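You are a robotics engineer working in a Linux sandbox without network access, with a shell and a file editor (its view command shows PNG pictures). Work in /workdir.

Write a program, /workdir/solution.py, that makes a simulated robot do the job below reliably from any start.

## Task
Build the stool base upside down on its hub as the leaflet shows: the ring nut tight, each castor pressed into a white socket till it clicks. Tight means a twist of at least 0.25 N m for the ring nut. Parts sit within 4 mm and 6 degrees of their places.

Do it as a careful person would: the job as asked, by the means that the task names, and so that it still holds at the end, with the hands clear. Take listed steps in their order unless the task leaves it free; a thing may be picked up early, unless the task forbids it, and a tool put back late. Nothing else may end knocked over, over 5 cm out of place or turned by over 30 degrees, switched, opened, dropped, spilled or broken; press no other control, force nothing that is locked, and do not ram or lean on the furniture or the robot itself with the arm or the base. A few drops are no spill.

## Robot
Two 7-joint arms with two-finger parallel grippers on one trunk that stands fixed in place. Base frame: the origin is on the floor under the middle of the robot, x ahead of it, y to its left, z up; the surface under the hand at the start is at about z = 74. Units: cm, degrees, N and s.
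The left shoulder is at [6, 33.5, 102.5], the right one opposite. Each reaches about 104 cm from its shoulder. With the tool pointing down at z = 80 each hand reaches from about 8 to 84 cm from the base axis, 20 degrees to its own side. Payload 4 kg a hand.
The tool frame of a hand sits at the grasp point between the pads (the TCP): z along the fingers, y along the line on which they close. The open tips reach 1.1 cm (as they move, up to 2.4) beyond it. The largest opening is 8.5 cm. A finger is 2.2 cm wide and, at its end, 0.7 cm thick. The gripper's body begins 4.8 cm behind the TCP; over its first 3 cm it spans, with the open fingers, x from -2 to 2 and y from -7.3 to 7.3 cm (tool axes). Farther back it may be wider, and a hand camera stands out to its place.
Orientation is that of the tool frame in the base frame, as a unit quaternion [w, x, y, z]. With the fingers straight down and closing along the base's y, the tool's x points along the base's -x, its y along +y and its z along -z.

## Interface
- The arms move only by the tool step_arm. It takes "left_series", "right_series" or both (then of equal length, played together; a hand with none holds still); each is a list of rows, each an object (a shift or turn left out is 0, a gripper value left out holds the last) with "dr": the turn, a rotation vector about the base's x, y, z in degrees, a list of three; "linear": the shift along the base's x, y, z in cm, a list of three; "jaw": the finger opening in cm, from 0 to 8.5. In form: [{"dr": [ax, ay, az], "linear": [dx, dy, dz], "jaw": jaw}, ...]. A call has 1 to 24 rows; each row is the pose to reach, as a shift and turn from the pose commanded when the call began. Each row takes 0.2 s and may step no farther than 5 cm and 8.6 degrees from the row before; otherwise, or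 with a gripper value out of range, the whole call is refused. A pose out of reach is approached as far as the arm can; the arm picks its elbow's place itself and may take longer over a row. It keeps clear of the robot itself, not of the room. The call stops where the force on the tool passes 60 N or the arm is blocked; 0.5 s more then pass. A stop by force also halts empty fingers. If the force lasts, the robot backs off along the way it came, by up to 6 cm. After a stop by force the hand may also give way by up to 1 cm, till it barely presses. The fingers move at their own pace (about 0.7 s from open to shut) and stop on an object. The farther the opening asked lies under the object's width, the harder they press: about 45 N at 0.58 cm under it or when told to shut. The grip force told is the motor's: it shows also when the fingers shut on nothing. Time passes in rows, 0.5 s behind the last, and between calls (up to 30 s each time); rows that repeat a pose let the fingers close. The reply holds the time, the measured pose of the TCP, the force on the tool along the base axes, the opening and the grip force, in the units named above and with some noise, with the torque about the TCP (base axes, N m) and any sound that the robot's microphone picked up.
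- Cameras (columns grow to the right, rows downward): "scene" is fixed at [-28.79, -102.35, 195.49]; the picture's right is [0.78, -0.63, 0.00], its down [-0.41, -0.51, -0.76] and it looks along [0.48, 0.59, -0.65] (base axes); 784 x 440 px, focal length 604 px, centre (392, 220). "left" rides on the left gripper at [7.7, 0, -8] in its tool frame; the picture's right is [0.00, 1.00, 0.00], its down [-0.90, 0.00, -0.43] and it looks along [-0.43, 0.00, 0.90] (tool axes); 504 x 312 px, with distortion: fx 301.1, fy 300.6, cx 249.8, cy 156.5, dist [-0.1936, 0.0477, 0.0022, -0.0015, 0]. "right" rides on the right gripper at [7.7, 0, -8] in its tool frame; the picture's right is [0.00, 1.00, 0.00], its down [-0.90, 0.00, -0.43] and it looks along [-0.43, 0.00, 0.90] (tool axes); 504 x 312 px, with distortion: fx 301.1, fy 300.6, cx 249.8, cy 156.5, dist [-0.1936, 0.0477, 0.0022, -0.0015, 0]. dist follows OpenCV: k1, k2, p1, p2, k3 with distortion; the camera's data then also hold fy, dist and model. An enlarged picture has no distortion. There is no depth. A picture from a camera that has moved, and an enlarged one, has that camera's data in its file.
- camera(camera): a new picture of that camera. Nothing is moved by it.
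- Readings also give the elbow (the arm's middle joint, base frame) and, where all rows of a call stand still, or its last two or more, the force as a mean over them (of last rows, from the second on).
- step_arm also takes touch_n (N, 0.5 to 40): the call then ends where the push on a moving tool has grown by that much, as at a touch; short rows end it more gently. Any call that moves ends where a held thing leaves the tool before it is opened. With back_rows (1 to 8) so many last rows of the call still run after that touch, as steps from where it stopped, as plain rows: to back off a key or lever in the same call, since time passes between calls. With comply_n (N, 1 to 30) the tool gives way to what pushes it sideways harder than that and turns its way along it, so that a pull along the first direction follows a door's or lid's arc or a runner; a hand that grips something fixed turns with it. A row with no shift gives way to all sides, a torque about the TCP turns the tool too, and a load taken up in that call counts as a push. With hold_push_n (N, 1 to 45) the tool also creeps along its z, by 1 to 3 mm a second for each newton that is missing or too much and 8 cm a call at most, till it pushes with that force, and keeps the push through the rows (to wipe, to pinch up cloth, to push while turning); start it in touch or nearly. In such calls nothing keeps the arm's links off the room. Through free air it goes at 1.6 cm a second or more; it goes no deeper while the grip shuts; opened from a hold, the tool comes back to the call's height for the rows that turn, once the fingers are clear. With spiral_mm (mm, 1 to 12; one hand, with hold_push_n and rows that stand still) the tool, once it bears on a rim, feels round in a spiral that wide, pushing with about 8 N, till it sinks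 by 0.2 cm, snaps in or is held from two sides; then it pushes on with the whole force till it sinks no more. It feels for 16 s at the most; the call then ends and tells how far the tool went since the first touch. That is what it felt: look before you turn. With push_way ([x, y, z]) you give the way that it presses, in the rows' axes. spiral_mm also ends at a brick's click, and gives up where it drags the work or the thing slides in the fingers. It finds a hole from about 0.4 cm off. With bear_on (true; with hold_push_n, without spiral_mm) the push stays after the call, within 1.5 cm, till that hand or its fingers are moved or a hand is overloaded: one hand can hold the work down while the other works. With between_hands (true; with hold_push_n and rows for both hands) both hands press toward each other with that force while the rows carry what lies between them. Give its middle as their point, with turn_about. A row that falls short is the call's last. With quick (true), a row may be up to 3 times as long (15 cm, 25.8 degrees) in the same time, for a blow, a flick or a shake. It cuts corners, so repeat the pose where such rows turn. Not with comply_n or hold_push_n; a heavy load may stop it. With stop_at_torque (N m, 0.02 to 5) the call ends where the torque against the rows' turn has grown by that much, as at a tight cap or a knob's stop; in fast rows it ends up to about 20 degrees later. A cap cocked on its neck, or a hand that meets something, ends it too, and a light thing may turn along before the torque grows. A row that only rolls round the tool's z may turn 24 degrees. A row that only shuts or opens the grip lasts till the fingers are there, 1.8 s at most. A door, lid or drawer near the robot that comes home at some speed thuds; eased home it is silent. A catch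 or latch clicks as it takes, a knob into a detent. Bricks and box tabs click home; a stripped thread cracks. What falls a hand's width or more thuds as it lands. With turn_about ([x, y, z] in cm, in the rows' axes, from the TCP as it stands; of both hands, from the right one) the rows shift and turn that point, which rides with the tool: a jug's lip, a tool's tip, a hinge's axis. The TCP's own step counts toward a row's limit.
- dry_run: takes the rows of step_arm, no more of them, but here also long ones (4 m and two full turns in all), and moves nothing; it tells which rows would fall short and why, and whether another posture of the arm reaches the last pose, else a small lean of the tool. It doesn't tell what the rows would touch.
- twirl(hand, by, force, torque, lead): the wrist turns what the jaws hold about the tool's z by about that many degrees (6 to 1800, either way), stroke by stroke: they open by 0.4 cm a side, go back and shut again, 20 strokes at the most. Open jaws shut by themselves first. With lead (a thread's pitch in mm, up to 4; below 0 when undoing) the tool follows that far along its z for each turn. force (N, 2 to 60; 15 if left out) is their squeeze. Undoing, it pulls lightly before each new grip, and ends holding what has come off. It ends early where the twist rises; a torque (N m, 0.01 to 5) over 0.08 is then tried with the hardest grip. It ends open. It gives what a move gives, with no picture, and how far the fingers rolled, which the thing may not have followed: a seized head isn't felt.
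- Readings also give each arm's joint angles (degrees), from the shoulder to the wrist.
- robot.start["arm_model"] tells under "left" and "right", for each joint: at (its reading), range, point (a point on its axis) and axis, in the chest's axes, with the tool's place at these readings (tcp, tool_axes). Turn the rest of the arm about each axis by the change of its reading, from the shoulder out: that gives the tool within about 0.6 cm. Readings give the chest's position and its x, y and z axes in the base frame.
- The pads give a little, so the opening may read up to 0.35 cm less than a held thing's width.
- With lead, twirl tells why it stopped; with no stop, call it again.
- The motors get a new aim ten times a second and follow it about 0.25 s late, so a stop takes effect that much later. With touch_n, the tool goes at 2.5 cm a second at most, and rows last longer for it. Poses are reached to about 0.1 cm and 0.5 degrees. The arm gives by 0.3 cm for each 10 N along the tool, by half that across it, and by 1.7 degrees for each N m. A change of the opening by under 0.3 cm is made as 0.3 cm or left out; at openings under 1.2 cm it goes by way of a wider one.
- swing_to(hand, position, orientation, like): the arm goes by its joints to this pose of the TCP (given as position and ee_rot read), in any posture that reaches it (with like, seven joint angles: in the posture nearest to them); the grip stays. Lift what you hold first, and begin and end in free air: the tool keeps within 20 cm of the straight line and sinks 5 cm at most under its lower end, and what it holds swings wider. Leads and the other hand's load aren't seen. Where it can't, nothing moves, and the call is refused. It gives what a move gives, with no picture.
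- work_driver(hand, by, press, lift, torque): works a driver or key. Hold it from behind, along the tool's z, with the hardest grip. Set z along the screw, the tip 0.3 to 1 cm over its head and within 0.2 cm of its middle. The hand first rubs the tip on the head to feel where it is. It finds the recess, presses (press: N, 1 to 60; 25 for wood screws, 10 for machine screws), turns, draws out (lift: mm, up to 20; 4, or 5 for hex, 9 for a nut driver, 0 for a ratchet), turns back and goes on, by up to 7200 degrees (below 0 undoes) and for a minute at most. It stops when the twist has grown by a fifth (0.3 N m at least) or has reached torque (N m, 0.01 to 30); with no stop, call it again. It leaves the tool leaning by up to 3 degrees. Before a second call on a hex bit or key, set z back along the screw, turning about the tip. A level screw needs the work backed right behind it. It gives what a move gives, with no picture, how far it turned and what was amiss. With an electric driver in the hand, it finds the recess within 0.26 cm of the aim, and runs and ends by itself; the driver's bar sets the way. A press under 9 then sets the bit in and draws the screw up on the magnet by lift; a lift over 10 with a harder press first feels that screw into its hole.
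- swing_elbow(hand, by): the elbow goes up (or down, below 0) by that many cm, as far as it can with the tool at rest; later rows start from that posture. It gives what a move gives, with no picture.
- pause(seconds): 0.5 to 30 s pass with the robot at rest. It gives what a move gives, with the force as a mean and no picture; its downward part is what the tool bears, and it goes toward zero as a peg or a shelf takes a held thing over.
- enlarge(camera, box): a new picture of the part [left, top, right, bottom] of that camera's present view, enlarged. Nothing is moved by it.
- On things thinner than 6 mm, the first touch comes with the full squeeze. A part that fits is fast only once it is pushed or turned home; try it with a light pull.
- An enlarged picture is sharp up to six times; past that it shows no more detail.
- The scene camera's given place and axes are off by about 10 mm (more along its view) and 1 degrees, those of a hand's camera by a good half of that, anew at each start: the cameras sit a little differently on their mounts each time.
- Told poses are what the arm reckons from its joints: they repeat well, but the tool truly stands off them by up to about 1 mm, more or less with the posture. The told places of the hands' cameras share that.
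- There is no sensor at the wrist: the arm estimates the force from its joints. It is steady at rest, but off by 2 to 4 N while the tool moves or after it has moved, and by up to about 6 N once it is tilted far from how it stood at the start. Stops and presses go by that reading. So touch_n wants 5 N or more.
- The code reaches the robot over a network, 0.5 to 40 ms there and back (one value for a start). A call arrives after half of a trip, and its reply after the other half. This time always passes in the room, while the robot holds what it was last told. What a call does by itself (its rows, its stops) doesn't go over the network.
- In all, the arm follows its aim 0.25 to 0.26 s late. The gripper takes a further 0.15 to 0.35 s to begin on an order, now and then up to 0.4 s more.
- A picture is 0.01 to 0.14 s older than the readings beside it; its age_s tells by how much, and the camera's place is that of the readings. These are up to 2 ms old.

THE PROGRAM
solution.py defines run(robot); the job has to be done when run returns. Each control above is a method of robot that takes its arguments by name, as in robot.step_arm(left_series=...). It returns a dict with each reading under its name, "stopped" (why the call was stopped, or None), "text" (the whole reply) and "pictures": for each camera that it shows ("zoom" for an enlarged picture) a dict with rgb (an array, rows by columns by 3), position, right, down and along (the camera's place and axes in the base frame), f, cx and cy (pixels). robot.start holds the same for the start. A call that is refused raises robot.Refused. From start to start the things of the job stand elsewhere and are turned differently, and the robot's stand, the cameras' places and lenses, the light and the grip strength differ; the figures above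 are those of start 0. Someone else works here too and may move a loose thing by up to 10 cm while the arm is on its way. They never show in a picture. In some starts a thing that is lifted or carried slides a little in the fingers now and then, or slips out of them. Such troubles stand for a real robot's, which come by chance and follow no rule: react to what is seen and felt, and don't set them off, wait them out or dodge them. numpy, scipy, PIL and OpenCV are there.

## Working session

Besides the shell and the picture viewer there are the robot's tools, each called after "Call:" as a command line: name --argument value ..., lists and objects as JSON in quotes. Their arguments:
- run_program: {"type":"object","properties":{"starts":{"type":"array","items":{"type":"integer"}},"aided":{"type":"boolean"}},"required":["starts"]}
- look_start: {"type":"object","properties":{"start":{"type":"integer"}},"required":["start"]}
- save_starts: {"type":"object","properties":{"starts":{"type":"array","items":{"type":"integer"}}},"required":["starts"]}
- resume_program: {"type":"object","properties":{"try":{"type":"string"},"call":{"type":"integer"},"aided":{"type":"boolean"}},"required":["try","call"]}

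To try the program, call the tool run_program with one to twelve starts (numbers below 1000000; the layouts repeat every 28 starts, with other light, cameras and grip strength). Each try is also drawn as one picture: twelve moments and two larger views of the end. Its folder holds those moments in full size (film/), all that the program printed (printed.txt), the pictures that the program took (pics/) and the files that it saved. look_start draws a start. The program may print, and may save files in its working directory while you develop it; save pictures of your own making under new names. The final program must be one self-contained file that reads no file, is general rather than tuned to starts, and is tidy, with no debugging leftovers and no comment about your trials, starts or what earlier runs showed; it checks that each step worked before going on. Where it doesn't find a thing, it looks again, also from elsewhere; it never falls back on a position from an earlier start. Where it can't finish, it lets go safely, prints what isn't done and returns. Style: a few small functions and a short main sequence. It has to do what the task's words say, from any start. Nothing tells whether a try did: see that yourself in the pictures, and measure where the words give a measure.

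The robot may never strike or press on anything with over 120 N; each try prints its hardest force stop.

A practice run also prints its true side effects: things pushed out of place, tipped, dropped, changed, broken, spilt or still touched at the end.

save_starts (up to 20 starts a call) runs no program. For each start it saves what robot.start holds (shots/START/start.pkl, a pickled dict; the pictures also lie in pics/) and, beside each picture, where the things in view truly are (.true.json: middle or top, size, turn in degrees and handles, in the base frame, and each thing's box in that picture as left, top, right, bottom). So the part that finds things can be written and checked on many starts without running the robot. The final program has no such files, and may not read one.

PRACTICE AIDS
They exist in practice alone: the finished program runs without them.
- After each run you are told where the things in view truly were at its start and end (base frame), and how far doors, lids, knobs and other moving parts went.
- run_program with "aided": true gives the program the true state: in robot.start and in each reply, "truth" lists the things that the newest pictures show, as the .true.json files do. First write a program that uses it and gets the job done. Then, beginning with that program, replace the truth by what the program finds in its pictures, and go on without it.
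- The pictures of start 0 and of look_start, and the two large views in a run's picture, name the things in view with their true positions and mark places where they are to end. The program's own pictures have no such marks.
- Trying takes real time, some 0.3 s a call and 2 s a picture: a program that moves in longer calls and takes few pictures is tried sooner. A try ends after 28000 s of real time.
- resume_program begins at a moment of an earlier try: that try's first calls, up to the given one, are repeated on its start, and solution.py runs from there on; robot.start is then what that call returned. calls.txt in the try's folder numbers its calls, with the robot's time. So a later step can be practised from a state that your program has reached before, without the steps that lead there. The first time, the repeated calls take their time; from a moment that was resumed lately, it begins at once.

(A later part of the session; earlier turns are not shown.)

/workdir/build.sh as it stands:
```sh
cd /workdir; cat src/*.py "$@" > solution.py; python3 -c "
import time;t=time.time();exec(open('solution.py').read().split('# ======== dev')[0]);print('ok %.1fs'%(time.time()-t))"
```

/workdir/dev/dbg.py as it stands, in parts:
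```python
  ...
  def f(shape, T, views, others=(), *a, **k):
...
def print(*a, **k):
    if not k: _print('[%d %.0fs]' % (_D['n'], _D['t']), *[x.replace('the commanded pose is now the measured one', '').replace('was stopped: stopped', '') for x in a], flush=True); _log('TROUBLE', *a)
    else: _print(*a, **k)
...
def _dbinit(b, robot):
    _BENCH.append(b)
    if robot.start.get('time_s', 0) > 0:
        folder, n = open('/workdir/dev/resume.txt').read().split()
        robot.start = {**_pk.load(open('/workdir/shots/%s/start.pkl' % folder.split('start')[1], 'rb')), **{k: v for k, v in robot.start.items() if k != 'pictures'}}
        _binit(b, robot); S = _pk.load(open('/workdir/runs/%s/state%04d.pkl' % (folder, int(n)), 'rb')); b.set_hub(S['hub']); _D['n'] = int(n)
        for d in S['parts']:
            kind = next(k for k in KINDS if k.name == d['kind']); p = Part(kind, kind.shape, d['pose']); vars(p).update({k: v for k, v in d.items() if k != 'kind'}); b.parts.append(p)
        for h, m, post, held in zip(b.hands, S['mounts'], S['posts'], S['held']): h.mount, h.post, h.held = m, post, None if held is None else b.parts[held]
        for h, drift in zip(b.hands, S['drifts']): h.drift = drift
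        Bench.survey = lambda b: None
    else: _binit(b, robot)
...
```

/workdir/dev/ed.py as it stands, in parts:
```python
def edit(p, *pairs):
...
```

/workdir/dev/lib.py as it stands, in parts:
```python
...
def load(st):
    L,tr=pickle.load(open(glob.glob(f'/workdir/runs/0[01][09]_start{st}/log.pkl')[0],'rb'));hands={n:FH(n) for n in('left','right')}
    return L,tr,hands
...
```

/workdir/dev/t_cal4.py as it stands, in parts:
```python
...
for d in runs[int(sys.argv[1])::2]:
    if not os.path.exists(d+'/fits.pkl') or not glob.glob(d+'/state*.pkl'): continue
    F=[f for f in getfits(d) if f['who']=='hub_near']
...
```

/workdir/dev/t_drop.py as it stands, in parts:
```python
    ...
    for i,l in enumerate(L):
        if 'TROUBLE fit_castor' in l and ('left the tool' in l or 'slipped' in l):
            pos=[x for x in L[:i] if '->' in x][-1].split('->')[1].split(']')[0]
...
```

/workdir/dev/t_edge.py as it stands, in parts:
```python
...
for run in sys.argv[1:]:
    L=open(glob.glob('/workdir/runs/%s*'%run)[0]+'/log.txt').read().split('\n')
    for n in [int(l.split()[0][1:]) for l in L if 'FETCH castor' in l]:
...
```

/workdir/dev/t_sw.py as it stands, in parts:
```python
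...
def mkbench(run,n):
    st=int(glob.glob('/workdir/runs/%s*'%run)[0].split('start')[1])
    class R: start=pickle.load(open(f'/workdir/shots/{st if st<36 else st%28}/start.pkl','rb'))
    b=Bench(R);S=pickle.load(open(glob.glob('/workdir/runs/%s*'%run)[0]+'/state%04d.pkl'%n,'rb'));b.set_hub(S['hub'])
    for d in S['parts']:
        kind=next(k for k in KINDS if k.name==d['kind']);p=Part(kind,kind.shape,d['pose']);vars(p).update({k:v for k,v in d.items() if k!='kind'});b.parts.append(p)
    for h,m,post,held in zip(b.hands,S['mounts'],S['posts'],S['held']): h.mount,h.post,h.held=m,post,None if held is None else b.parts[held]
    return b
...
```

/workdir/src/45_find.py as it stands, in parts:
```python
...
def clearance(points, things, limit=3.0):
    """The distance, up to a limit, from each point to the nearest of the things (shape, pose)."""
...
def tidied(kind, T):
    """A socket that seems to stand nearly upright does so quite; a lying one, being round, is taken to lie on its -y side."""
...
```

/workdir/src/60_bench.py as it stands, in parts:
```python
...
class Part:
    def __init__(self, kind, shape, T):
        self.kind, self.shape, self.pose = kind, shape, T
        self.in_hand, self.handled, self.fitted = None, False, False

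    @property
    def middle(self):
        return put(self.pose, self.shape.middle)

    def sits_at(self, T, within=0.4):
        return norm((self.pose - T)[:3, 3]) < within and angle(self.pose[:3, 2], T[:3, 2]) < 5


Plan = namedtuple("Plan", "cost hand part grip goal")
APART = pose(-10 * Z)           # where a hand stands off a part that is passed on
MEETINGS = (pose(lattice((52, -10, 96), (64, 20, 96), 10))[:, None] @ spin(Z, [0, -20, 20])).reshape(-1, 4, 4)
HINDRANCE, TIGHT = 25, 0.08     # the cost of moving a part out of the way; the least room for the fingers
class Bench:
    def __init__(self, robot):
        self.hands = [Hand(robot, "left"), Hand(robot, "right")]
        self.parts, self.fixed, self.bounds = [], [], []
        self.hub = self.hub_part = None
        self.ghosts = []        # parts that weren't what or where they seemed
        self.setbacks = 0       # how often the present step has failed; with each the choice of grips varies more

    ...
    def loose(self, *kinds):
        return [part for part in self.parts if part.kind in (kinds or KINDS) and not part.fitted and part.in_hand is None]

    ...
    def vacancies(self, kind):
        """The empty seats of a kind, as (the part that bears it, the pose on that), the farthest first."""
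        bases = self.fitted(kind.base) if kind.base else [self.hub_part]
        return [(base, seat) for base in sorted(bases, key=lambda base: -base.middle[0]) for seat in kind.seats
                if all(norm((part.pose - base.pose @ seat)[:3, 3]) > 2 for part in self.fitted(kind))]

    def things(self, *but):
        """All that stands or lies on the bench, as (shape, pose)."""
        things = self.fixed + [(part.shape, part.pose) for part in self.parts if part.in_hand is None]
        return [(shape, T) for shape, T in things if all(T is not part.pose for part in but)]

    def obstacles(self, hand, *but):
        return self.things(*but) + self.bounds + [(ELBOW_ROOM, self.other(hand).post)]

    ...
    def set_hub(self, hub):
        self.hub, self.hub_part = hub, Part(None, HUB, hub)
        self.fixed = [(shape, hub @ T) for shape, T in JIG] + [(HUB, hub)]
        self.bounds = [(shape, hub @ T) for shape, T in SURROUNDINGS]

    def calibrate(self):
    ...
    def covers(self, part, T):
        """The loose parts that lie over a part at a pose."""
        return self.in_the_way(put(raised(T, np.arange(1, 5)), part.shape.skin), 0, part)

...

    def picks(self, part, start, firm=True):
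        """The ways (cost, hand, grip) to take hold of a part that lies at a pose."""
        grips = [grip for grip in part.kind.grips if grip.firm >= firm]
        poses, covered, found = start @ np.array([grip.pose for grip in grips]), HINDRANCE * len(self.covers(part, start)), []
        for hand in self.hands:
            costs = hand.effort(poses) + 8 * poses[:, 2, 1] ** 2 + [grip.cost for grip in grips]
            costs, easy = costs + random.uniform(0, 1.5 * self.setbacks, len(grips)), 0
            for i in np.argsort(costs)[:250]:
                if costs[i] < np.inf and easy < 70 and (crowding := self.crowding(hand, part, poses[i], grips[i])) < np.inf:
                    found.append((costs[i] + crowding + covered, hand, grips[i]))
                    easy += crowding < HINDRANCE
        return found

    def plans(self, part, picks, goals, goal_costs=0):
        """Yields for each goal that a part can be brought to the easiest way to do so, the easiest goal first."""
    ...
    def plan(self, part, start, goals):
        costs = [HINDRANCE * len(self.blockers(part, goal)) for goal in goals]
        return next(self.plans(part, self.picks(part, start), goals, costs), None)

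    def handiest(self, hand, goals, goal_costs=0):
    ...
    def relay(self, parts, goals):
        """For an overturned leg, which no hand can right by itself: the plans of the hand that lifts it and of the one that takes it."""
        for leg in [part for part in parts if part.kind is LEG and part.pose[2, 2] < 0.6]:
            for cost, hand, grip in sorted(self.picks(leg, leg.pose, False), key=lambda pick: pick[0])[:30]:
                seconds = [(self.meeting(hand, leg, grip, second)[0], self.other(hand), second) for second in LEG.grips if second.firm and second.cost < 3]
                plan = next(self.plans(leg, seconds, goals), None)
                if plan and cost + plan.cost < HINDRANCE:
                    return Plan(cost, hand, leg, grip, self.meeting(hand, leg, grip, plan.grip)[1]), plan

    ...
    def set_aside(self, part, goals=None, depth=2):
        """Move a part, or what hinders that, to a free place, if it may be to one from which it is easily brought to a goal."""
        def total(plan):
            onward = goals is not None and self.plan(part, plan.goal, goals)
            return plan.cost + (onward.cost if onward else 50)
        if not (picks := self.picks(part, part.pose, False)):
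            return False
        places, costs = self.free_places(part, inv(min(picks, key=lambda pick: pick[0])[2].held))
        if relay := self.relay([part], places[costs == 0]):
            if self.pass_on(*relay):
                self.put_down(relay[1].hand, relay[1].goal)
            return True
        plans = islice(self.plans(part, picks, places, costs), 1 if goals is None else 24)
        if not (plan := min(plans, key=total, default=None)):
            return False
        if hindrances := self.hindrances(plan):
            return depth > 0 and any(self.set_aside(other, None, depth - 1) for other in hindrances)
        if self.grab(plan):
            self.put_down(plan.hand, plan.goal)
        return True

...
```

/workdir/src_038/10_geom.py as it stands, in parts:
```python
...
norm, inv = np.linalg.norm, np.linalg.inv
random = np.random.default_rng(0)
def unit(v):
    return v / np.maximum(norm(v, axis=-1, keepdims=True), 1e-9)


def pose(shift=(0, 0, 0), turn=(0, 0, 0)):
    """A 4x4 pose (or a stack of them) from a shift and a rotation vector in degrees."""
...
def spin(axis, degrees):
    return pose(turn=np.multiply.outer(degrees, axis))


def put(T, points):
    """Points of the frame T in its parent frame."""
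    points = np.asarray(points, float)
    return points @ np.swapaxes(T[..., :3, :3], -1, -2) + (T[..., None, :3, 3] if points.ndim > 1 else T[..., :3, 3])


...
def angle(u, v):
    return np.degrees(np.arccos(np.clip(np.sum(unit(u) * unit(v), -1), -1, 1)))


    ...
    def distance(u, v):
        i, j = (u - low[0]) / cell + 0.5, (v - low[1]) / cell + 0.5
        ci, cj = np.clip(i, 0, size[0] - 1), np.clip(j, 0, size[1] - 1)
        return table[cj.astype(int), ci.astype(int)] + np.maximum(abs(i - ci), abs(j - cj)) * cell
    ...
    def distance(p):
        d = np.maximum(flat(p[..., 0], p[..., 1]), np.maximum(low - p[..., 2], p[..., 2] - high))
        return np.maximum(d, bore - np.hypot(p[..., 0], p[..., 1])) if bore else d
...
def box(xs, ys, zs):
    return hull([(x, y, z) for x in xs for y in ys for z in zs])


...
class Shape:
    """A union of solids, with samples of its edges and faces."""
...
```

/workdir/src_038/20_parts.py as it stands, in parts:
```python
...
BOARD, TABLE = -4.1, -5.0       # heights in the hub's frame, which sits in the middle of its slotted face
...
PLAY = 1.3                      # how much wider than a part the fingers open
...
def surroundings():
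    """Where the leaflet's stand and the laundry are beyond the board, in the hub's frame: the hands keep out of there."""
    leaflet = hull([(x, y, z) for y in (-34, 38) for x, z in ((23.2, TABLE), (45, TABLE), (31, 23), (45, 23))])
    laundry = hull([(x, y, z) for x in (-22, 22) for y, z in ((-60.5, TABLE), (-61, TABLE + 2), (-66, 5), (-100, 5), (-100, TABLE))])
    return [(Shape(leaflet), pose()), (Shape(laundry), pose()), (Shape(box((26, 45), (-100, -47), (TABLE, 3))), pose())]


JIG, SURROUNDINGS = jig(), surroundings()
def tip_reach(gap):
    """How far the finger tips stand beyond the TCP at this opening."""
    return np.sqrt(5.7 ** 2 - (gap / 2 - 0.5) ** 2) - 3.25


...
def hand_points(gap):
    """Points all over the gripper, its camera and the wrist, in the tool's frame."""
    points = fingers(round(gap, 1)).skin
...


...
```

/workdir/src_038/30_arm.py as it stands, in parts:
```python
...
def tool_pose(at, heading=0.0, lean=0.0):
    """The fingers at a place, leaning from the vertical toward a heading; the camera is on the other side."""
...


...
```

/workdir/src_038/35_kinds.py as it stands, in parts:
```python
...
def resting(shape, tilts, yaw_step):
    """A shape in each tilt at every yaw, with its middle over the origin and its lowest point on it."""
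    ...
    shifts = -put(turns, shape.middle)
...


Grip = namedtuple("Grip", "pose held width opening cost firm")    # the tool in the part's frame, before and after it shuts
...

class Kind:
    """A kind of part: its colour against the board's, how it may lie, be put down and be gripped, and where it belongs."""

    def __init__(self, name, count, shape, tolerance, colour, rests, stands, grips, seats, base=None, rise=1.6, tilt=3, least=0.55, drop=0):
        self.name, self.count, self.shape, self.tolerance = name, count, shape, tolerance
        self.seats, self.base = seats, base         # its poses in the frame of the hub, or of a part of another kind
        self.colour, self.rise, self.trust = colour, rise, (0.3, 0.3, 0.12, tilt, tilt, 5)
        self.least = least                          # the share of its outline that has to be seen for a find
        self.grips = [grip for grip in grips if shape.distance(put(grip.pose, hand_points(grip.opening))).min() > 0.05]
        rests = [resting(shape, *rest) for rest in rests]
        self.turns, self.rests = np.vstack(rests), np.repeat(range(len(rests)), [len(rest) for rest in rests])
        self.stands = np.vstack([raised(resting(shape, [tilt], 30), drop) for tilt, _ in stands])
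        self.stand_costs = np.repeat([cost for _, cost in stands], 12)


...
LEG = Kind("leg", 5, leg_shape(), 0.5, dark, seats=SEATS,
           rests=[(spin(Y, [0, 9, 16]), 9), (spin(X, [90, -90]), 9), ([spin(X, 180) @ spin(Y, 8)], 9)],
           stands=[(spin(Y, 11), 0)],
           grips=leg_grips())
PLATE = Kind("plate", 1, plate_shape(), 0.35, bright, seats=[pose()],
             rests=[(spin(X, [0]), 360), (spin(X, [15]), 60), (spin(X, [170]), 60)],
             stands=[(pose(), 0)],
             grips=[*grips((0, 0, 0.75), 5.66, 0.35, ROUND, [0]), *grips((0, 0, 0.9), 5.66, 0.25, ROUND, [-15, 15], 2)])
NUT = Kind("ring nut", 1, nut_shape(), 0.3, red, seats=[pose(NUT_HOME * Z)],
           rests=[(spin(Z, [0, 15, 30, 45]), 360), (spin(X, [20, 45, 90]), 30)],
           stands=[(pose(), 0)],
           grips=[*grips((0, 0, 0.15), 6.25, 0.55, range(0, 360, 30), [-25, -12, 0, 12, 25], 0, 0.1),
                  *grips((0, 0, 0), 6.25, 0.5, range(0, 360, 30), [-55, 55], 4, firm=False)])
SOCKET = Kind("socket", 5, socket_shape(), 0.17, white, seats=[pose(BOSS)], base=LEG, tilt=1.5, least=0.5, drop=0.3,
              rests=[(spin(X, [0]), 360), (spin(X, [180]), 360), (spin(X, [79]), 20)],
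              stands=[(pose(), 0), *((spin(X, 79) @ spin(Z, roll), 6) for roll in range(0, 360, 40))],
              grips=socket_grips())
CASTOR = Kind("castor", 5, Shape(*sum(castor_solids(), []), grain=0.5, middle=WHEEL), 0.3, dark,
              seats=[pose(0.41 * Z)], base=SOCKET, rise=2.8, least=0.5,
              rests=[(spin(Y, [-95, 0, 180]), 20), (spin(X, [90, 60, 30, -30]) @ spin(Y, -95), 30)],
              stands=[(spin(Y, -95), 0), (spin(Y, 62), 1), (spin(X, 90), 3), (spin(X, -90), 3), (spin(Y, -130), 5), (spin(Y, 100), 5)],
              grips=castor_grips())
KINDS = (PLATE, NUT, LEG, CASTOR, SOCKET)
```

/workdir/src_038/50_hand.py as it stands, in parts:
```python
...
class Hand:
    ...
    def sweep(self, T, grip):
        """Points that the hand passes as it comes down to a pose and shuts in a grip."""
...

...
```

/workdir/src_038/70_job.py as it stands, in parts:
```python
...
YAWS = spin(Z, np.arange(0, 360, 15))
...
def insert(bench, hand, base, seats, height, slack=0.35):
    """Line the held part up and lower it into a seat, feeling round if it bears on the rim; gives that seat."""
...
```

View /workdir/v/a.png

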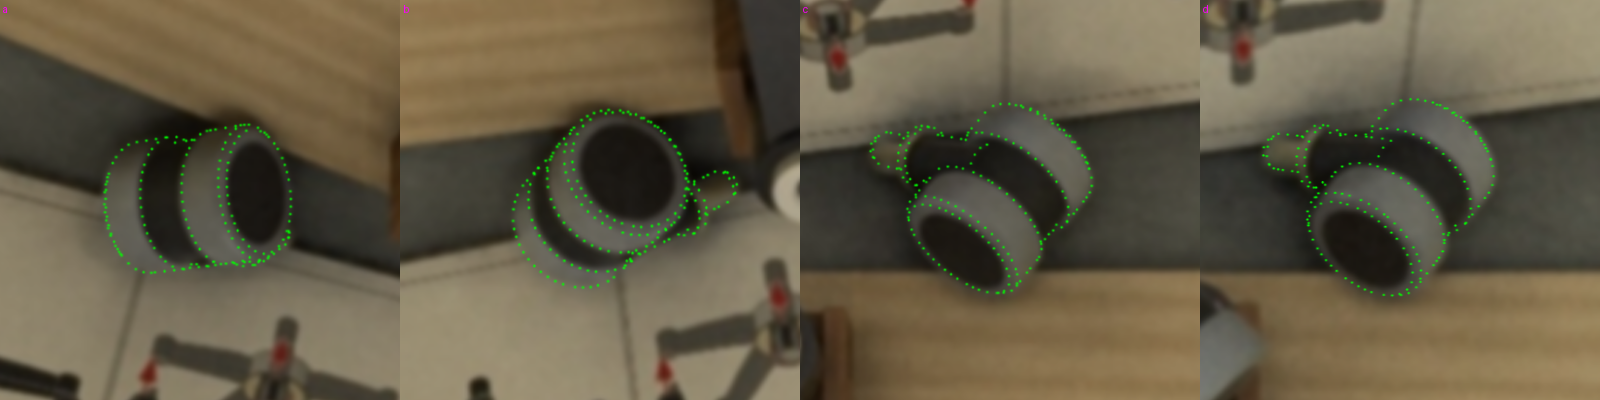

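```bash
cd /workdir; rm -rf src_039; cp -r src src_039; grep -n "bounds\|picks(\|SURROUNDINGS" src/*.py dev/dbg.py | cut -c1-170; python - <<'E'
import sys; sys.path.insert(0,'dev')
from ed import edit
edit('src/20_parts.py',
('return [(Shape(leaflet), pose()), (Shape(laundry), pose()), (Shape(box((26, 45), (-100, -47), (TABLE, 3))), pose())]',
 'return Shape(leaflet), Shape(laundry), Shape(box((26, 45), (-100, -47), (TABLE, 3)))'))
edit('src/35_kinds.py',
('''class Kind:
''','''def straddles(shape, grip):
    return shape.distance(put(grip.pose, hand_points(grip.opening))).min() > 0.05


def rough_grips(shape, T):
    """Grips with level jaws across a part just as it lies, for when none of its proper grips can be had."""
    for heading, lean, bite in product(range(0, 360, 15), range(-60, 61, 10), (0.3, 1)):
        tool = inv(T) @ tool_pose(put(T, shape.middle), heading, lean)
        x, y, z = put(inv(tool), shape.skin).T
        between = y[(abs(x) < 1.1) & (z < bite)]
        if len(between) and (width := np.ptp(between)) < 8.5 - PLAY:
            tool = tool @ pose((0, between.min() + width / 2, bite - tip_reach(width)))
            if straddles(shape, grip := Grip(tool, tool, width, width + PLAY, width - bite, False)):
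                yield grip


class Kind:
'''),
('''        self.grips = [grip for grip in grips if shape.distance(put(grip.pose, hand_points(grip.opening))).min() > 0.05]
''','''        self.grips = [grip for grip in grips if straddles(shape, grip)]
'''))
edit('src/60_bench.py',
('self.parts, self.fixed, self.bounds = [], [], []','self.parts, self.fixed = [], []'),
('''    def obstacles(self, hand, *but):
''','''    @property
    def bounds(self):
        """What surrounds the board, pushed back a little where loose parts are seen to lie within it."""
        if self.hub is None:
            return []
        points = np.vstack([0 * X, *(put(inv(self.hub) @ part.pose, part.shape.corners) for part in self.loose())])
        return [(shape, self.hub @ pose(np.clip(-shape.distance(points).min(), 0, 3.5) * unit(shape.middle * (1, 1, 0))))
                for shape in SURROUNDINGS]

    def obstacles(self, hand, *but):
'''),
('''        self.bounds = [(shape, hub @ T) for shape, T in SURROUNDINGS]
''',''),
('''    def picks(self, part, start, firm=True):
        """The ways (cost, hand, grip) to take hold of a part that lies at a pose."""
        grips = [grip for grip in part.kind.grips if grip.firm >= firm]
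        poses, covered, found = start @ np.array([grip.pose for grip in grips]), HINDRANCE * len(self.covers(part, start)), []
''','''    def picks(self, part, start, grips):
        """The ways (cost, hand, grip) to take hold, with one of the grips, of a part that lies at a pose."""
        poses = start @ np.reshape([grip.pose for grip in grips], (-1, 4, 4))
        covered, found = HINDRANCE * len(self.covers(part, start)), []
'''),
('''        return next(self.plans(part, self.picks(part, start), goals, costs), None)
''','''        return next(self.plans(part, self.picks(part, start, [grip for grip in part.kind.grips if grip.firm]), goals, costs), None)
'''),
('self.picks(leg, leg.pose, False)','self.picks(leg, leg.pose, LEG.grips)'),
('''        if not (picks := self.picks(part, part.pose, False)):
            return False
''','''        picks = self.picks(part, part.pose, part.kind.grips) or self.picks(part, part.pose, list(rough_grips(part.shape, part.pose)))
        if not picks:
            return False
'''))
E
cd dev; cat > t_far.py <<'E'
from t_sw import *
for n in (874,1108):
    b=mkbench('039_start115',n)
    c=max(b.loose(CASTOR),key=lambda p:p.middle[0]);print(c.middle,[T[:3,3]-b.hub[:3,3] for s,T in b.bounds])
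    t=time.time();print('proper',len(b.picks(c,c.pose,CASTOR.grips)),time.time()-t)
    t=time.time();G=list(rough_grips(c.shape,c.pose));print(len(G),time.time()-t);P=b.picks(c,c.pose,G);print('rough',len(P),time.time()-t)
    for cost,h,g in sorted(P,key=lambda p:p[0])[:6]:
        T=c.pose@g.pose;print('  %.1f'%cost,h.name,'w %.2f'%g.width,T[:3,3],T[:3,2],T[:3,1],clearance(h.sweep(T,g),b.things(c)).min(),clearance(h.sweep(T,g),b.bounds).min())
    b.grab=lambda plan:print('grab',plan.cost,plan.hand.name,plan.grip.width,plan.goal[:3,3],angle(plan.goal[:3,2],Z),(plan.goal@plan.grip.held)[:3,2])
    t=time.time();print(b.set_aside(c,b.vacancies(CASTOR)[0][0].pose@YAWS),time.time()-t)
E
python t_far.py
```

```text
src/20_parts.py:86:JIG, SURROUNDINGS = jig(), surroundings()
src/60_bench.py:25:        self.parts, self.fixed, self.bounds = [], [], []
src/60_bench.py:55:        return self.things(*but) + self.bounds + [(ELBOW_ROOM, self.other(hand).post)]
src/60_bench.py:59:            hand.travel(hand.post, self.things() + self.bounds)
src/60_bench.py:87:        self.bounds = [(shape, hub @ T) for shape, T in SURROUNDINGS]
src/60_bench.py:100:            hand.post = hand.viewpoint(at + 2 * Z, 57, -72 * hand.side, 56, self.bounds)
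src/60_bench.py:236:    def picks(self, part, start, firm=True):
src/60_bench.py:269:        return next(self.plans(part, self.picks(part, start), goals, costs), None)
src/60_bench.py:285:        taken = self.things(part)[1:] + self.bounds + [(LEG.shape, seat) for seat in self.hub @ SEATS]
src/60_bench.py:320:            for cost, hand, grip in sorted(self.picks(leg, leg.pose, False), key=lambda pick: pick[0])[:30]:
src/60_bench.py:402:        other.travel(T @ second.held @ APART, self.things() + self.bounds + [(part.shape, hand.pose @ part.in_hand), (WRIST, hand.pose)])
src/60_bench.py:427:        if not (picks := self.picks(part, part.pose, False)):
[91.67 -4.91 76.57] [array([2.7 , 0.16, 0.  ]), array([0., 0., 0.]), array([0., 0., 0.])]
proper 0 0.5162179470062256
624 3.8772308826446533
rough 4 5.545346975326538
  9.2 right w 5.14 [90.41 -5.77 77.45] [ 0.75  0.43 -0.5 ] [ 0.5  -0.87 -0.  ] 0.6587339620271138 0.3123923234129755
  9.3 right w 5.04 [90.57 -5.74 77.72] [ 0.66  0.38 -0.64] [ 0.5  -0.87 -0.  ] 0.7291629167832525 0.1865922110831022
  9.3 right w 5.04 [90.57 -5.74 77.72] [ 0.66  0.38 -0.64] [-0.5   0.87  0.  ] 0.721472041408731 0.1865922110831022
  13.0 right w 5.23 [90.74 -5.53 77.91] [ 0.56  0.32 -0.77] [ 0.5  -0.87 -0.  ] 0.699999988079071 0.08614861534573137
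grab 16.54908715421098 right 5.234497059360595 [ 57.04 -16.34  76.83] 61.999999999999986 [-0.04  0.85 -0.53]
True 14.350379705429077
[91.67 -4.91 76.57] [array([2.7 , 0.16, 0.  ]), array([0., 0., 0.]), array([0., 0., 0.])]
proper 0 0.29251790046691895
624 0.32607388496398926
rough 3 0.8835244178771973
  9.3 right w 5.04 [90.57 -5.74 77.72] [ 0.66  0.38 -0.64] [ 0.5  -0.87 -0.  ] 0.7291629167832525 0.1865922110831022
  9.3 right w 5.04 [90.57 -5.74 77.72] [ 0.66  0.38 -0.64] [-0.5   0.87  0.  ] 0.721472041408731 0.1865922110831022
  13.0 right w 5.23 [90.74 -5.53 77.91] [ 0.56  0.32 -0.77] [ 0.5  -0.87 -0.  ] 0.699999988079071 0.08614861534573137
grab 16.54908715421098 right 5.234497059360595 [ 57.04 -16.34  76.83] 61.999999999999986 [-0.04  0.85 -0.53]
True 12.785460233688354
```

```bash
cd /workdir/dev; cat > t_q.py <<'E'
"""Monte Carlo: how often is there no pick at all, with and without rough grips?"""
from t_sw import *
rng=np.random.default_rng(int(sys.argv[2]))
kind={k.name:k for k in KINDS}[sys.argv[1]]
b=mkbench('039_start115',1108 if kind is CASTOR else 832)
b.parts=[p for p in b.parts if p.fitted and (kind in(SOCKET,CASTOR) or p.kind is LEG and kind is not LEG)]
tally=[0,0,0]
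for n in range(int(sys.argv[3])):
    while True:
        xy=rng.uniform((-24,-58),(25,50));on=-19.5<xy[0]<22.2 and -44.7<xy[1]<45
        R={SOCKET:[spin(X,0),spin(X,180),spin(X,79),spin(X,79)],CASTOR:[spin(Y,-95),spin(Y,62),spin(X,90),spin(X,-90)],LEG:[spin(Y,11),spin(X,90),spin(X,-90),spin(X,180)@spin(Y,8)],PLATE:[pose(),spin(X,170)],NUT:[pose(),spin(X,180),spin(X,90)]}[kind]
        j=rng.integers(len(R));T=b.hub@pose((*xy,BOARD if on else TABLE))@spin(Z,rng.uniform(0,360))@resting(kind.shape,[R[j]],360)[0]
        if clearance(put(T,kind.shape.skin),b.things()+b.bounds[1:]).min()>-0.1: break
    p=Part(kind,kind.shape,tidied(kind,T));b.parts.append(p)
    k=0 if b.picks(p,p.pose,kind.grips) else 1 if b.picks(p,p.pose,list(rough_grips(p.shape,p.pose))) else 2
    tally[k]+=1
    if k: print(kind.name,j,xy.round(),('rough','STUCK')[k-1],flush=True)
    b.parts.remove(p)
print(tally)
E
python t_q.py castor 1 150 > /tmp/q0 2>&1 & python t_q.py socket 1 150 > /tmp/q1 2>&1; wait; cat /tmp/q0 /tmp/q1; grep -n -B2 -A3 "147[89]" ../runs/039_start115/calls.txt | head -20
```

```text
castor 3 [-7.  1.] STUCK
castor 1 [16. -8.] rough
castor 0 [-8.  1.] STUCK
castor 1 [  9. -10.] rough
castor 3 [15. -4.] rough
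castor 2 [25. -7.] STUCK
castor 0 [13. 18.] rough
castor 0 [7. 5.] STUCK
[142, 4, 4]
socket 3 [-9. -9.] STUCK
socket 3 [12.  0.] STUCK
socket 2 [ 21. -54.] rough
socket 3 [-7.  1.] STUCK
socket 1 [-9.  4.] STUCK
socket 3 [21. 16.] rough
socket 3 [14. -1.] STUCK
socket 3 [24. 10.] STUCK
socket 0 [ 7. -4.] STUCK
socket 3 [8. 3.] STUCK
socket 1 [-6.  2.] STUCK
socket 1 [-4. -6.] STUCK
socket 2 [-3.  7.] STUCK
socket 3 [ 9. 20.] STUCK
socket 3 [15. -4.] rough
socket 2 [-14. -39.] rough
socket 3 [ 22. -33.] rough
socket 3 [24. 21.] rough
socket 3 [21. 43.] rough
socket 2 [25. -7.] STUCK
[130, 7, 13]
1105-1105 1475.7 s step_arm
1106-1106 1476.8 s step_arm
1107:1107 1478.1 s step_arm
1108:1108 1479.4 s step_arm
1109-1109 1481.2 s pause
1110-1110 1482.7 s pause
1111-1111 1485.4 s swing_to
--
1476-1476 2264.7 s enlarge
1477-1477 2264.7 s enlarge
1478:1478 2264.7 s enlarge
1479:1479 2277.5 s swing_to
1480-1480 2281.7 s swing_to
1481-1481 2282.7 s pause
1482-1482 2282.7 s enlarge
```

```bash
cd /workdir; python - <<'E'
import sys; sys.path.insert(0,'dev')
from ed import edit
edit('src/35_kinds.py',
(('def rough_grips(shape, T):','                yield grip\n'),'''def rough_grips(shape, T):
    """Grips with level jaws across a part just as it lies, for when none of its proper grips can be had."""
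    for heading, lean, bite, play in product(range(0, 360, 15), range(-60, 61, 10), (0, 0.4, 1), (PLAY, 0.6)):
        tool = inv(T) @ tool_pose(put(T, shape.middle), heading, lean)
        x, y, z = put(inv(tool), shape.skin).T
        between = y[(abs(x) < 1.1) & (z < bite)]
        if len(between) and (width := np.ptp(between)) + play < 8.5:
            tool = tool @ pose((0, between.min() + width / 2, bite - tip_reach(width)))
            if straddles(shape, grip := Grip(tool, tool, width, width + play, width - 3 * bite - 2 * play, False)):
                yield grip
'''))
E
sed -n 18,45p src/35_kinds.py | tail -22; cat dev/ed.py
```

```text
    for x, z, width, cost in ((3.8, -0.9, 3.0, 0), (6.3, -0.5, 2.9, 0.5), (9.5, 0.1, 2.65, 2)):
        for heading in (0, 180):
            yield from grips((x, 0, z), width, 1.3, [heading], LEANS, cost + heading / 360, 0.02)
        for skew in (-28, -20, -10, 10, 20, 28):
            yield from grips((x, 0, z + 0.2), width, 1.1, [0, 180], LEANS, cost + 1 + abs(skew) / 4, 0.02, skew=skew)
        for skew, bite in ((0, 0.2), (-12, 0), (12, 0), (-22, -0.3), (22, -0.3)):
            yield from grips((x, 0, z), width, bite, [0, 180], LEANS, cost + abs(skew) / 3, 0.02, False, spin(X, 180), skew)
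    yield from grips(BOSS - 1.2 * Z, 3.1, 0.9, range(0, 360, 15), LEANS, 9, 0.02, False)
    for (x, z, width, slope), roll in product(((3.6, -1.6, 3.4, 4), (9.5, -0.4, 3.1, 13), (12, 0.15, 2.95, 13)), (-90, 90)):
        for skew, bite in ((0, 0.7), (-10, 0.7), (10, 0.7), (-18, 0.55), (18, 0.55), (-26, 0.4), (26, 0.4)):
            yield from grips((x, 0, z), width, bite, [0, 180], LEANS, abs(skew) / 3, 0.02, False, spin(Y, -slope) @ spin(X, roll), skew)


def castor_grips():
    all_round = range(-180, 180, 8)
    yield from grips(WHEEL, 4.3, 1.3, [0, 180], all_round)
    yield from grips(WHEEL, 4.3, 0.6, [0, 180], all_round, 1.5)
    yield from grips(WHEEL, 4.3, -0.5, [0, 180], all_round[::2], 3, firm=False)
    yield from grips(WHEEL, 4.0, 1.6, [90, 270], range(-120, 121, 15), 3)
    for side, roll in product((-1, 1), range(0, 180, 15)):
        yield from grips(WHEEL + 1.7 * side * Y, 4.0, 0.6, [90, 270], all_round[::3], 5, 0, False, spin(Y, roll))

def edit(p, *pairs):
    s=open(p).read()
    for a,b in pairs:
        if isinstance(a,tuple):
            i=s.index(a[0]); j=s.index(a[1],i) if a[1] else len(s); s=s[:i]+b+s[j:]
        else:
            assert s.count(a)==1,(p,a,s.count(a)); s=s.replace(a,b)
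    open(p,'w').write(s)
```

```bash
cd /workdir; python - <<'E'
import sys; sys.path.insert(0,'dev')
from ed import edit
edit('src/35_kinds.py',('                yield grip\n                yield grip\n','                yield grip\n'))
E
grep -n "def rough_grips" -A14 src/35_kinds.py; cd dev; python t_q.py castor 1 150 > /tmp/q0 2>&1 & python t_q.py socket 1 150 > /tmp/q1 2>&1; wait; cat /tmp/q0 /tmp/q1 | grep -v rough; python t_far.py
```

```text
59:def rough_grips(shape, T):
60-    """Grips with level jaws across a part just as it lies, for when none of its proper grips can be had."""
61-    for heading, lean, bite, play in product(range(0, 360, 15), range(-60, 61, 10), (0, 0.4, 1), (PLAY, 0.6)):
62-        tool = inv(T) @ tool_pose(put(T, shape.middle), heading, lean)
63-        x, y, z = put(inv(tool), shape.skin).T
64-        between = y[(abs(x) < 1.1) & (z < bite)]
65-        if len(between) and (width := np.ptp(between)) + play < 8.5:
66-            tool = tool @ pose((0, between.min() + width / 2, bite - tip_reach(width)))
67-            if straddles(shape, grip := Grip(tool, tool, width, width + play, width - 3 * bite - 2 * play, False)):
68-                yield grip
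69-
70-
71-class Kind:
72-    """A kind of part: its colour against the board's, how it may lie, be put down and be gripped, and where it belongs."""
73-
castor 3 [-7.  1.] STUCK
castor 0 [-8.  1.] STUCK
castor 2 [25. -7.] STUCK
castor 0 [7. 5.] STUCK
[142, 4, 4]
socket 3 [-9. -9.] STUCK
socket 3 [12.  0.] STUCK
socket 3 [-7.  1.] STUCK
socket 1 [-9.  4.] STUCK
socket 3 [14. -1.] STUCK
socket 0 [ 7. -4.] STUCK
socket 3 [8. 3.] STUCK
socket 1 [-6.  2.] STUCK
socket 1 [-4. -6.] STUCK
socket 2 [-3.  7.] STUCK
socket 3 [ 9. 20.] STUCK
socket 2 [25. -7.] STUCK
[130, 8, 12]
[91.67 -4.91 76.57] [array([2.7 , 0.16, 0.  ]), array([0., 0., 0.]), array([0., 0., 0.])]
proper 0 0.3724021911621094
1871 4.426764965057373
rough 18 6.4862048625946045
  5.0 right w 4.98 [90.38 -5.88 77.92] [ 0.66  0.38 -0.64] [ 0.5  -0.87 -0.  ] 0.9292329963718657 0.4249792088451301
  5.0 right w 4.98 [90.38 -5.88 77.92] [ 0.66  0.38 -0.64] [-0.5   0.87  0.  ] 0.9215421209973442 0.4249792088451301
  5.6 right w 4.98 [90.61 -5.75 78.17] [ 0.56  0.32 -0.77] [ 0.5  -0.87 -0.  ] 1.0239379405975342 0.2919201931455788
  5.7 right w 4.98 [90.61 -5.75 78.17] [ 0.56  0.32 -0.77] [-0.5   0.87  0.  ] 1.0 0.2743588476213148
  5.8 right w 4.94 [90.21 -6.01 77.62] [ 0.75  0.43 -0.5 ] [ 0.5  -0.87 -0.  ] 0.7997712720857777 0.5569523556890559
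  6.3 right w 4.98 [90.38 -5.88 77.92] [ 0.66  0.38 -0.64] [ 0.5  -0.87 -0.  ] 0.9292329963718657 0.45598683013238883
grab 9.077360331930597 right 4.976132273773903 [ 57.04 -16.34  76.83] 61.999999999999986 [-0.04  0.85 -0.53]
True 15.02152943611145
[91.67 -4.91 76.57] [array([2.7 , 0.16, 0.  ]), array([0., 0., 0.]), array([0., 0., 0.])]
proper 0 0.31163978576660156
1871 0.9245548248291016
rough 12 2.5388991832733154
  5.0 right w 4.98 [90.38 -5.88 77.92] [ 0.66  0.38 -0.64] [ 0.5  -0.87 -0.  ] 0.9292329963718657 0.4249792088451301
  5.0 right w 4.98 [90.38 -5.88 77.92] [ 0.66  0.38 -0.64] [-0.5   0.87  0.  ] 0.8313798308372498 0.4249792088451301
  5.6 right w 4.98 [90.61 -5.75 78.17] [ 0.56  0.32 -0.77] [ 0.5  -0.87 -0.  ] 1.0239379405975342 0.2919201931455788
  5.7 right w 4.98 [90.61 -5.75 78.17] [ 0.56  0.32 -0.77] [-0.5   0.87  0.  ] 1.0 0.2743588476213148
  6.3 right w 4.98 [90.38 -5.88 77.92] [ 0.66  0.38 -0.64] [ 0.5  -0.87 -0.  ] 0.9292329963718657 0.45598683013238883
  6.3 right w 4.98 [90.38 -5.88 77.92] [ 0.66  0.38 -0.64] [-0.5   0.87  0.  ] 0.8313798308372498 0.45598683013238883
grab 9.019205706349158 right 4.976132273773903 [55.5   2.06 76.83] 61.999999999999986 [ 0.75 -0.39 -0.53]
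True 13.305596351623535
```

```bash
cd /workdir; sed -i 's/range(-60, 61, 10), (0, 0.4, 1), (PLAY, 0.6))/range(-60, 61, 10), (0.3, 1), (PLAY, 0.7))/' src/35_kinds.py; cd dev; cat > t_slips.py <<'E'
from lib import *
import re
runs=[d for d in sorted(glob.glob('/workdir/runs/0[23][0-9]_start*')) if os.path.exists(d+'/log.txt') and int(d.split('/')[-1][:3])>=24]
print(len(runs),'runs')
for d in runs:
    states=sorted(int(f[-8:-4]) for f in glob.glob(d+'/state*.pkl'))
    for l in open(d+'/log.txt'):
        if 'TROUBLE' in l and ('left the tool' in l or 'slipped' in l):
            n=int(l[1:].split()[0]);step=l.split('TROUBLE ')[1].split(':')[0]
            after=[s for s in states if s>n+10]
            if not after: continue
            S=pickle.load(open(d+'/state%04d.pkl'%after[0],'rb'));p=S['parts'][-1];k=next(k for k in KINDS if k.name==p['kind'])
            m=put(inv(S['hub'])@p['pose'],k.shape.middle)
            print('%-8s'%p['kind'],'r %4.1f'%norm(m[:2]),m.round(0),'tilt %3d'%angle(p['pose'][:3,2],Z),step,'swing' if 'swing' in l else 'rows ',d.split('/')[-1],p['fitted'])
E
python t_slips.py | sort -k1,1 -k3n
```

```text
86 runs
castor   r 21.6 [-7. 20. -2.] tilt  88 fit_castor rows  037_start87 False
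castor   r 22.3 [ -9. -20.  -2.] tilt  52 fit_castor rows  026_start16 False
castor   r 22.5 [-14. -18.  -2.] tilt  98 fit_castor rows  036_start23 False
castor   r 23.1 [ -9. -21.  -2.] tilt  97 fit_castor rows  024_start4 False
castor   r 23.5 [  3. -23.  -2.] tilt  51 fit_castor swing 030_start41 False
castor   r 25.2 [24. -7. -2.] tilt  48 fit_castor swing 039_start115 False
castor   r 28.7 [-10. -27.  -2.] tilt  96 fit_castor swing 038_start81 False
castor   r 30.7 [-16. -26.  -2.] tilt  97 fit_castor swing 036_start23 False
castor   r 33.1 [-16.  29.  -2.] tilt  87 fit_castor rows  039_start110 False
castor   r 38.0 [ -2. -38.  -2.] tilt 102 fit_castor rows  026_start31 False
castor   r 45.4 [  9. -45.  -2.] tilt 172 fit_castor rows  037_start64 False
castor   r 48.9 [ -1. -49.  -3.] tilt 141 fit_castor rows  037_start63 False
castor   r 49.1 [ -1. -49.  -3.] tilt 172 fit_castor rows  038_start63 False
castor   r 49.2 [ -2. -49.  -3.] tilt  96 fit_castor rows  026_start32 False
castor   r 49.5 [ -6. -49.  -3.] tilt  90 fit_castor rows  025_start5 False
castor   r 49.8 [ -9. -49.  -3.] tilt  95 fit_castor rows  024_start4 False
castor   r 50.9 [  2. -51.  -3.] tilt  95 fit_castor swing 025_start14 False
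castor   r 68.6 [-23. -65.  -3.] tilt 154 fit_castor rows  030_start41 False
leg      r 14.8 [ 9. 12. -2.] tilt  89 fit_leg swing 038_start73 False
leg      r 20.4 [16. 13. -2.] tilt  10 fit_leg rows  026_start31 False
leg      r 23.9 [-7. 23. -2.] tilt  11 fit_leg rows  039_start89 False
leg      r 32.5 [ 1. 33. -1.] tilt   0 fit_leg rows  039_start110 False
leg      r 32.7 [ 1. 33. -1.] tilt   1 fit_leg rows  025_start14 False
leg      r 32.8 [ 0. 33. -1.] tilt   0 fit_leg rows  039_start110 False
leg      r 34.5 [-11.  33.  -1.] tilt   0 fit_leg rows  039_start110 False
leg      r 34.6 [-11.  33.  -1.] tilt   0 fit_leg rows  036_start23 False
leg      r 34.8 [-11.  33.  -1.] tilt   0 fit_leg rows  037_start64 False
leg      r 36.6 [-17.  32.  -1.] tilt   0 fit_leg rows  036_start26 False
leg      r 36.7 [16. 33. -2.] tilt  13 fit_leg swing 030_start41 False
leg      r 36.8 [-17.  33.  -1.] tilt   0 fit_leg rows  039_start90 False
socket   r 18.9 [ -6. -18.  -3.] tilt  81 fit_socket swing 039_start115 False
socket   r 21.9 [  1. -22.  -3.] tilt  81 fit_socket swing 039_start102 False
socket   r 25.7 [  9. -24.  -3.] tilt 179 fit_socket rows  037_start67 False
socket   r 26.0 [24. 10. -4.] tilt  72 fit_socket rows  038_start80 False
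socket   r 28.8 [ 11. -26.  -3.] tilt  83 fit_socket swing 037_start63 False
socket   r 47.9 [ 10. -47.  -3.] tilt 179 fit_socket rows  039_start112 False
```

```bash
cd /workdir; echo "039_start115 1108" > dev/resume.txt; bash build.sh dev/dbg.py
```

```text
ok 5.5s
```

Call:
save_starts --starts '[115]'

```text
shots/115: start.pkl, pics/000_scene.true.json, pics/000_right.true.json, pics/000_left.true.json
```

Call:
resume_program --try "039_start115" --call 1108 --aided true

```text
start 115: the program ran to its end; ended at 3610 s after 1028 calls; force stops 0; side effects: none; picture: runs/041_start115/film.png
truly, at the start (base frame, cm): stool leg middle [50.2, 34.8, 77.8], turned 90.0 degrees; white socket middle [67.7, -22.4, 76.1], turned -1.0 degrees; stool leg middle [56.3, 34.8, 77.8], turned 90.0 degrees; white socket middle [73.2, -22.2, 76.1], turned 102.0 degrees; stool leg middle [62.4, 34.8, 77.8], turned 90.0 degrees; white socket middle [68.7, -27.1, 76.1], turned -97.0 degrees; stool leg middle [81.0, 14.3, 76.8], turned -135.0 degrees; white socket middle [79.5, -41.6, 76.1], turned -6.0 degrees; stool leg middle [73.8, 35.4, 77.8], turned 76.0 degrees; white socket middle [63.6, -15.9, 76.1], turned -63.0 degrees; clamp plate middle [54.5, -22.8, 75.4], turned -90.0 degrees; stool castor middle [61.4, -9.5, 76.9], turned -12.0 degrees; stool castor middle [56.3, -32.0, 77.8], turned -63.0 degrees; stool castor middle [67.2, -46.5, 76.0], turned -171.0 degrees; stool castor middle [81.2, -33.2, 76.9], turned 58.0 degrees; stool castor middle [64.8, -35.5, 76.9], turned -29.0 degrees
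truly, at the end (base frame, cm): stool leg middle [57.9, -4.8, 78.4], turned -146.0 degrees; white socket middle [73.5, 19.9, 80.5], turned -33.0 degrees; stool leg middle [58.2, 9.0, 78.4], turned 143.0 degrees; white socket middle [54.3, -17.3, 75.8], turned -79.0 degrees; stool leg middle [71.2, 13.1, 78.4], turned 71.0 degrees; white socket middle [73.2, -16.2, 80.5], turned -77.0 degrees; stool leg middle [79.4, 1.8, 78.4], turned -1.0 degrees; stool leg middle [71.0, -9.3, 78.4], turned -73.0 degrees; white socket middle [86.6, 1.6, 80.5], turned -1.0 degrees; clamp plate middle [67.6, 2.0, 79.4], turned -72.0 degrees; stool castor middle [85.7, 2.5, 83.1], turned 135.0 degrees; stool castor middle [92.8, 2.0, 77.0], turned -128.0 degrees; stool castor middle [73.2, 18.7, 83.1], turned -107.0 degrees; stool castor middle [53.3, 12.5, 83.1], turned -49.0 degrees; stool castor middle [73.2, -17.4, 83.1], turned -88.0 degrees; ring nut middle [67.6, 2.0, 80.9], turned -7.0 degrees
[1333 1930s] fit_castor: a castor is missing
[1546 2364s] fit_castor: a castor is missing
[1760 2805s] fit_castor: a castor is missing
[1973 3252s] fit_castor: a castor is missing
[2136 3610s] run:1876 run:1779 persist:1763 fit_castor:1748 _dfetch:1853 fetch:1566 g:1837 look_for:1277 look_round:1251 face:1187 go:1183 travel:1077 reach:1004 move:994 step:982 _dcall:1803 KeyboardInterrupt('cap')
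[2136 3610s 4265] end [1, 1, 5, 4, 5] aside None presses None
```

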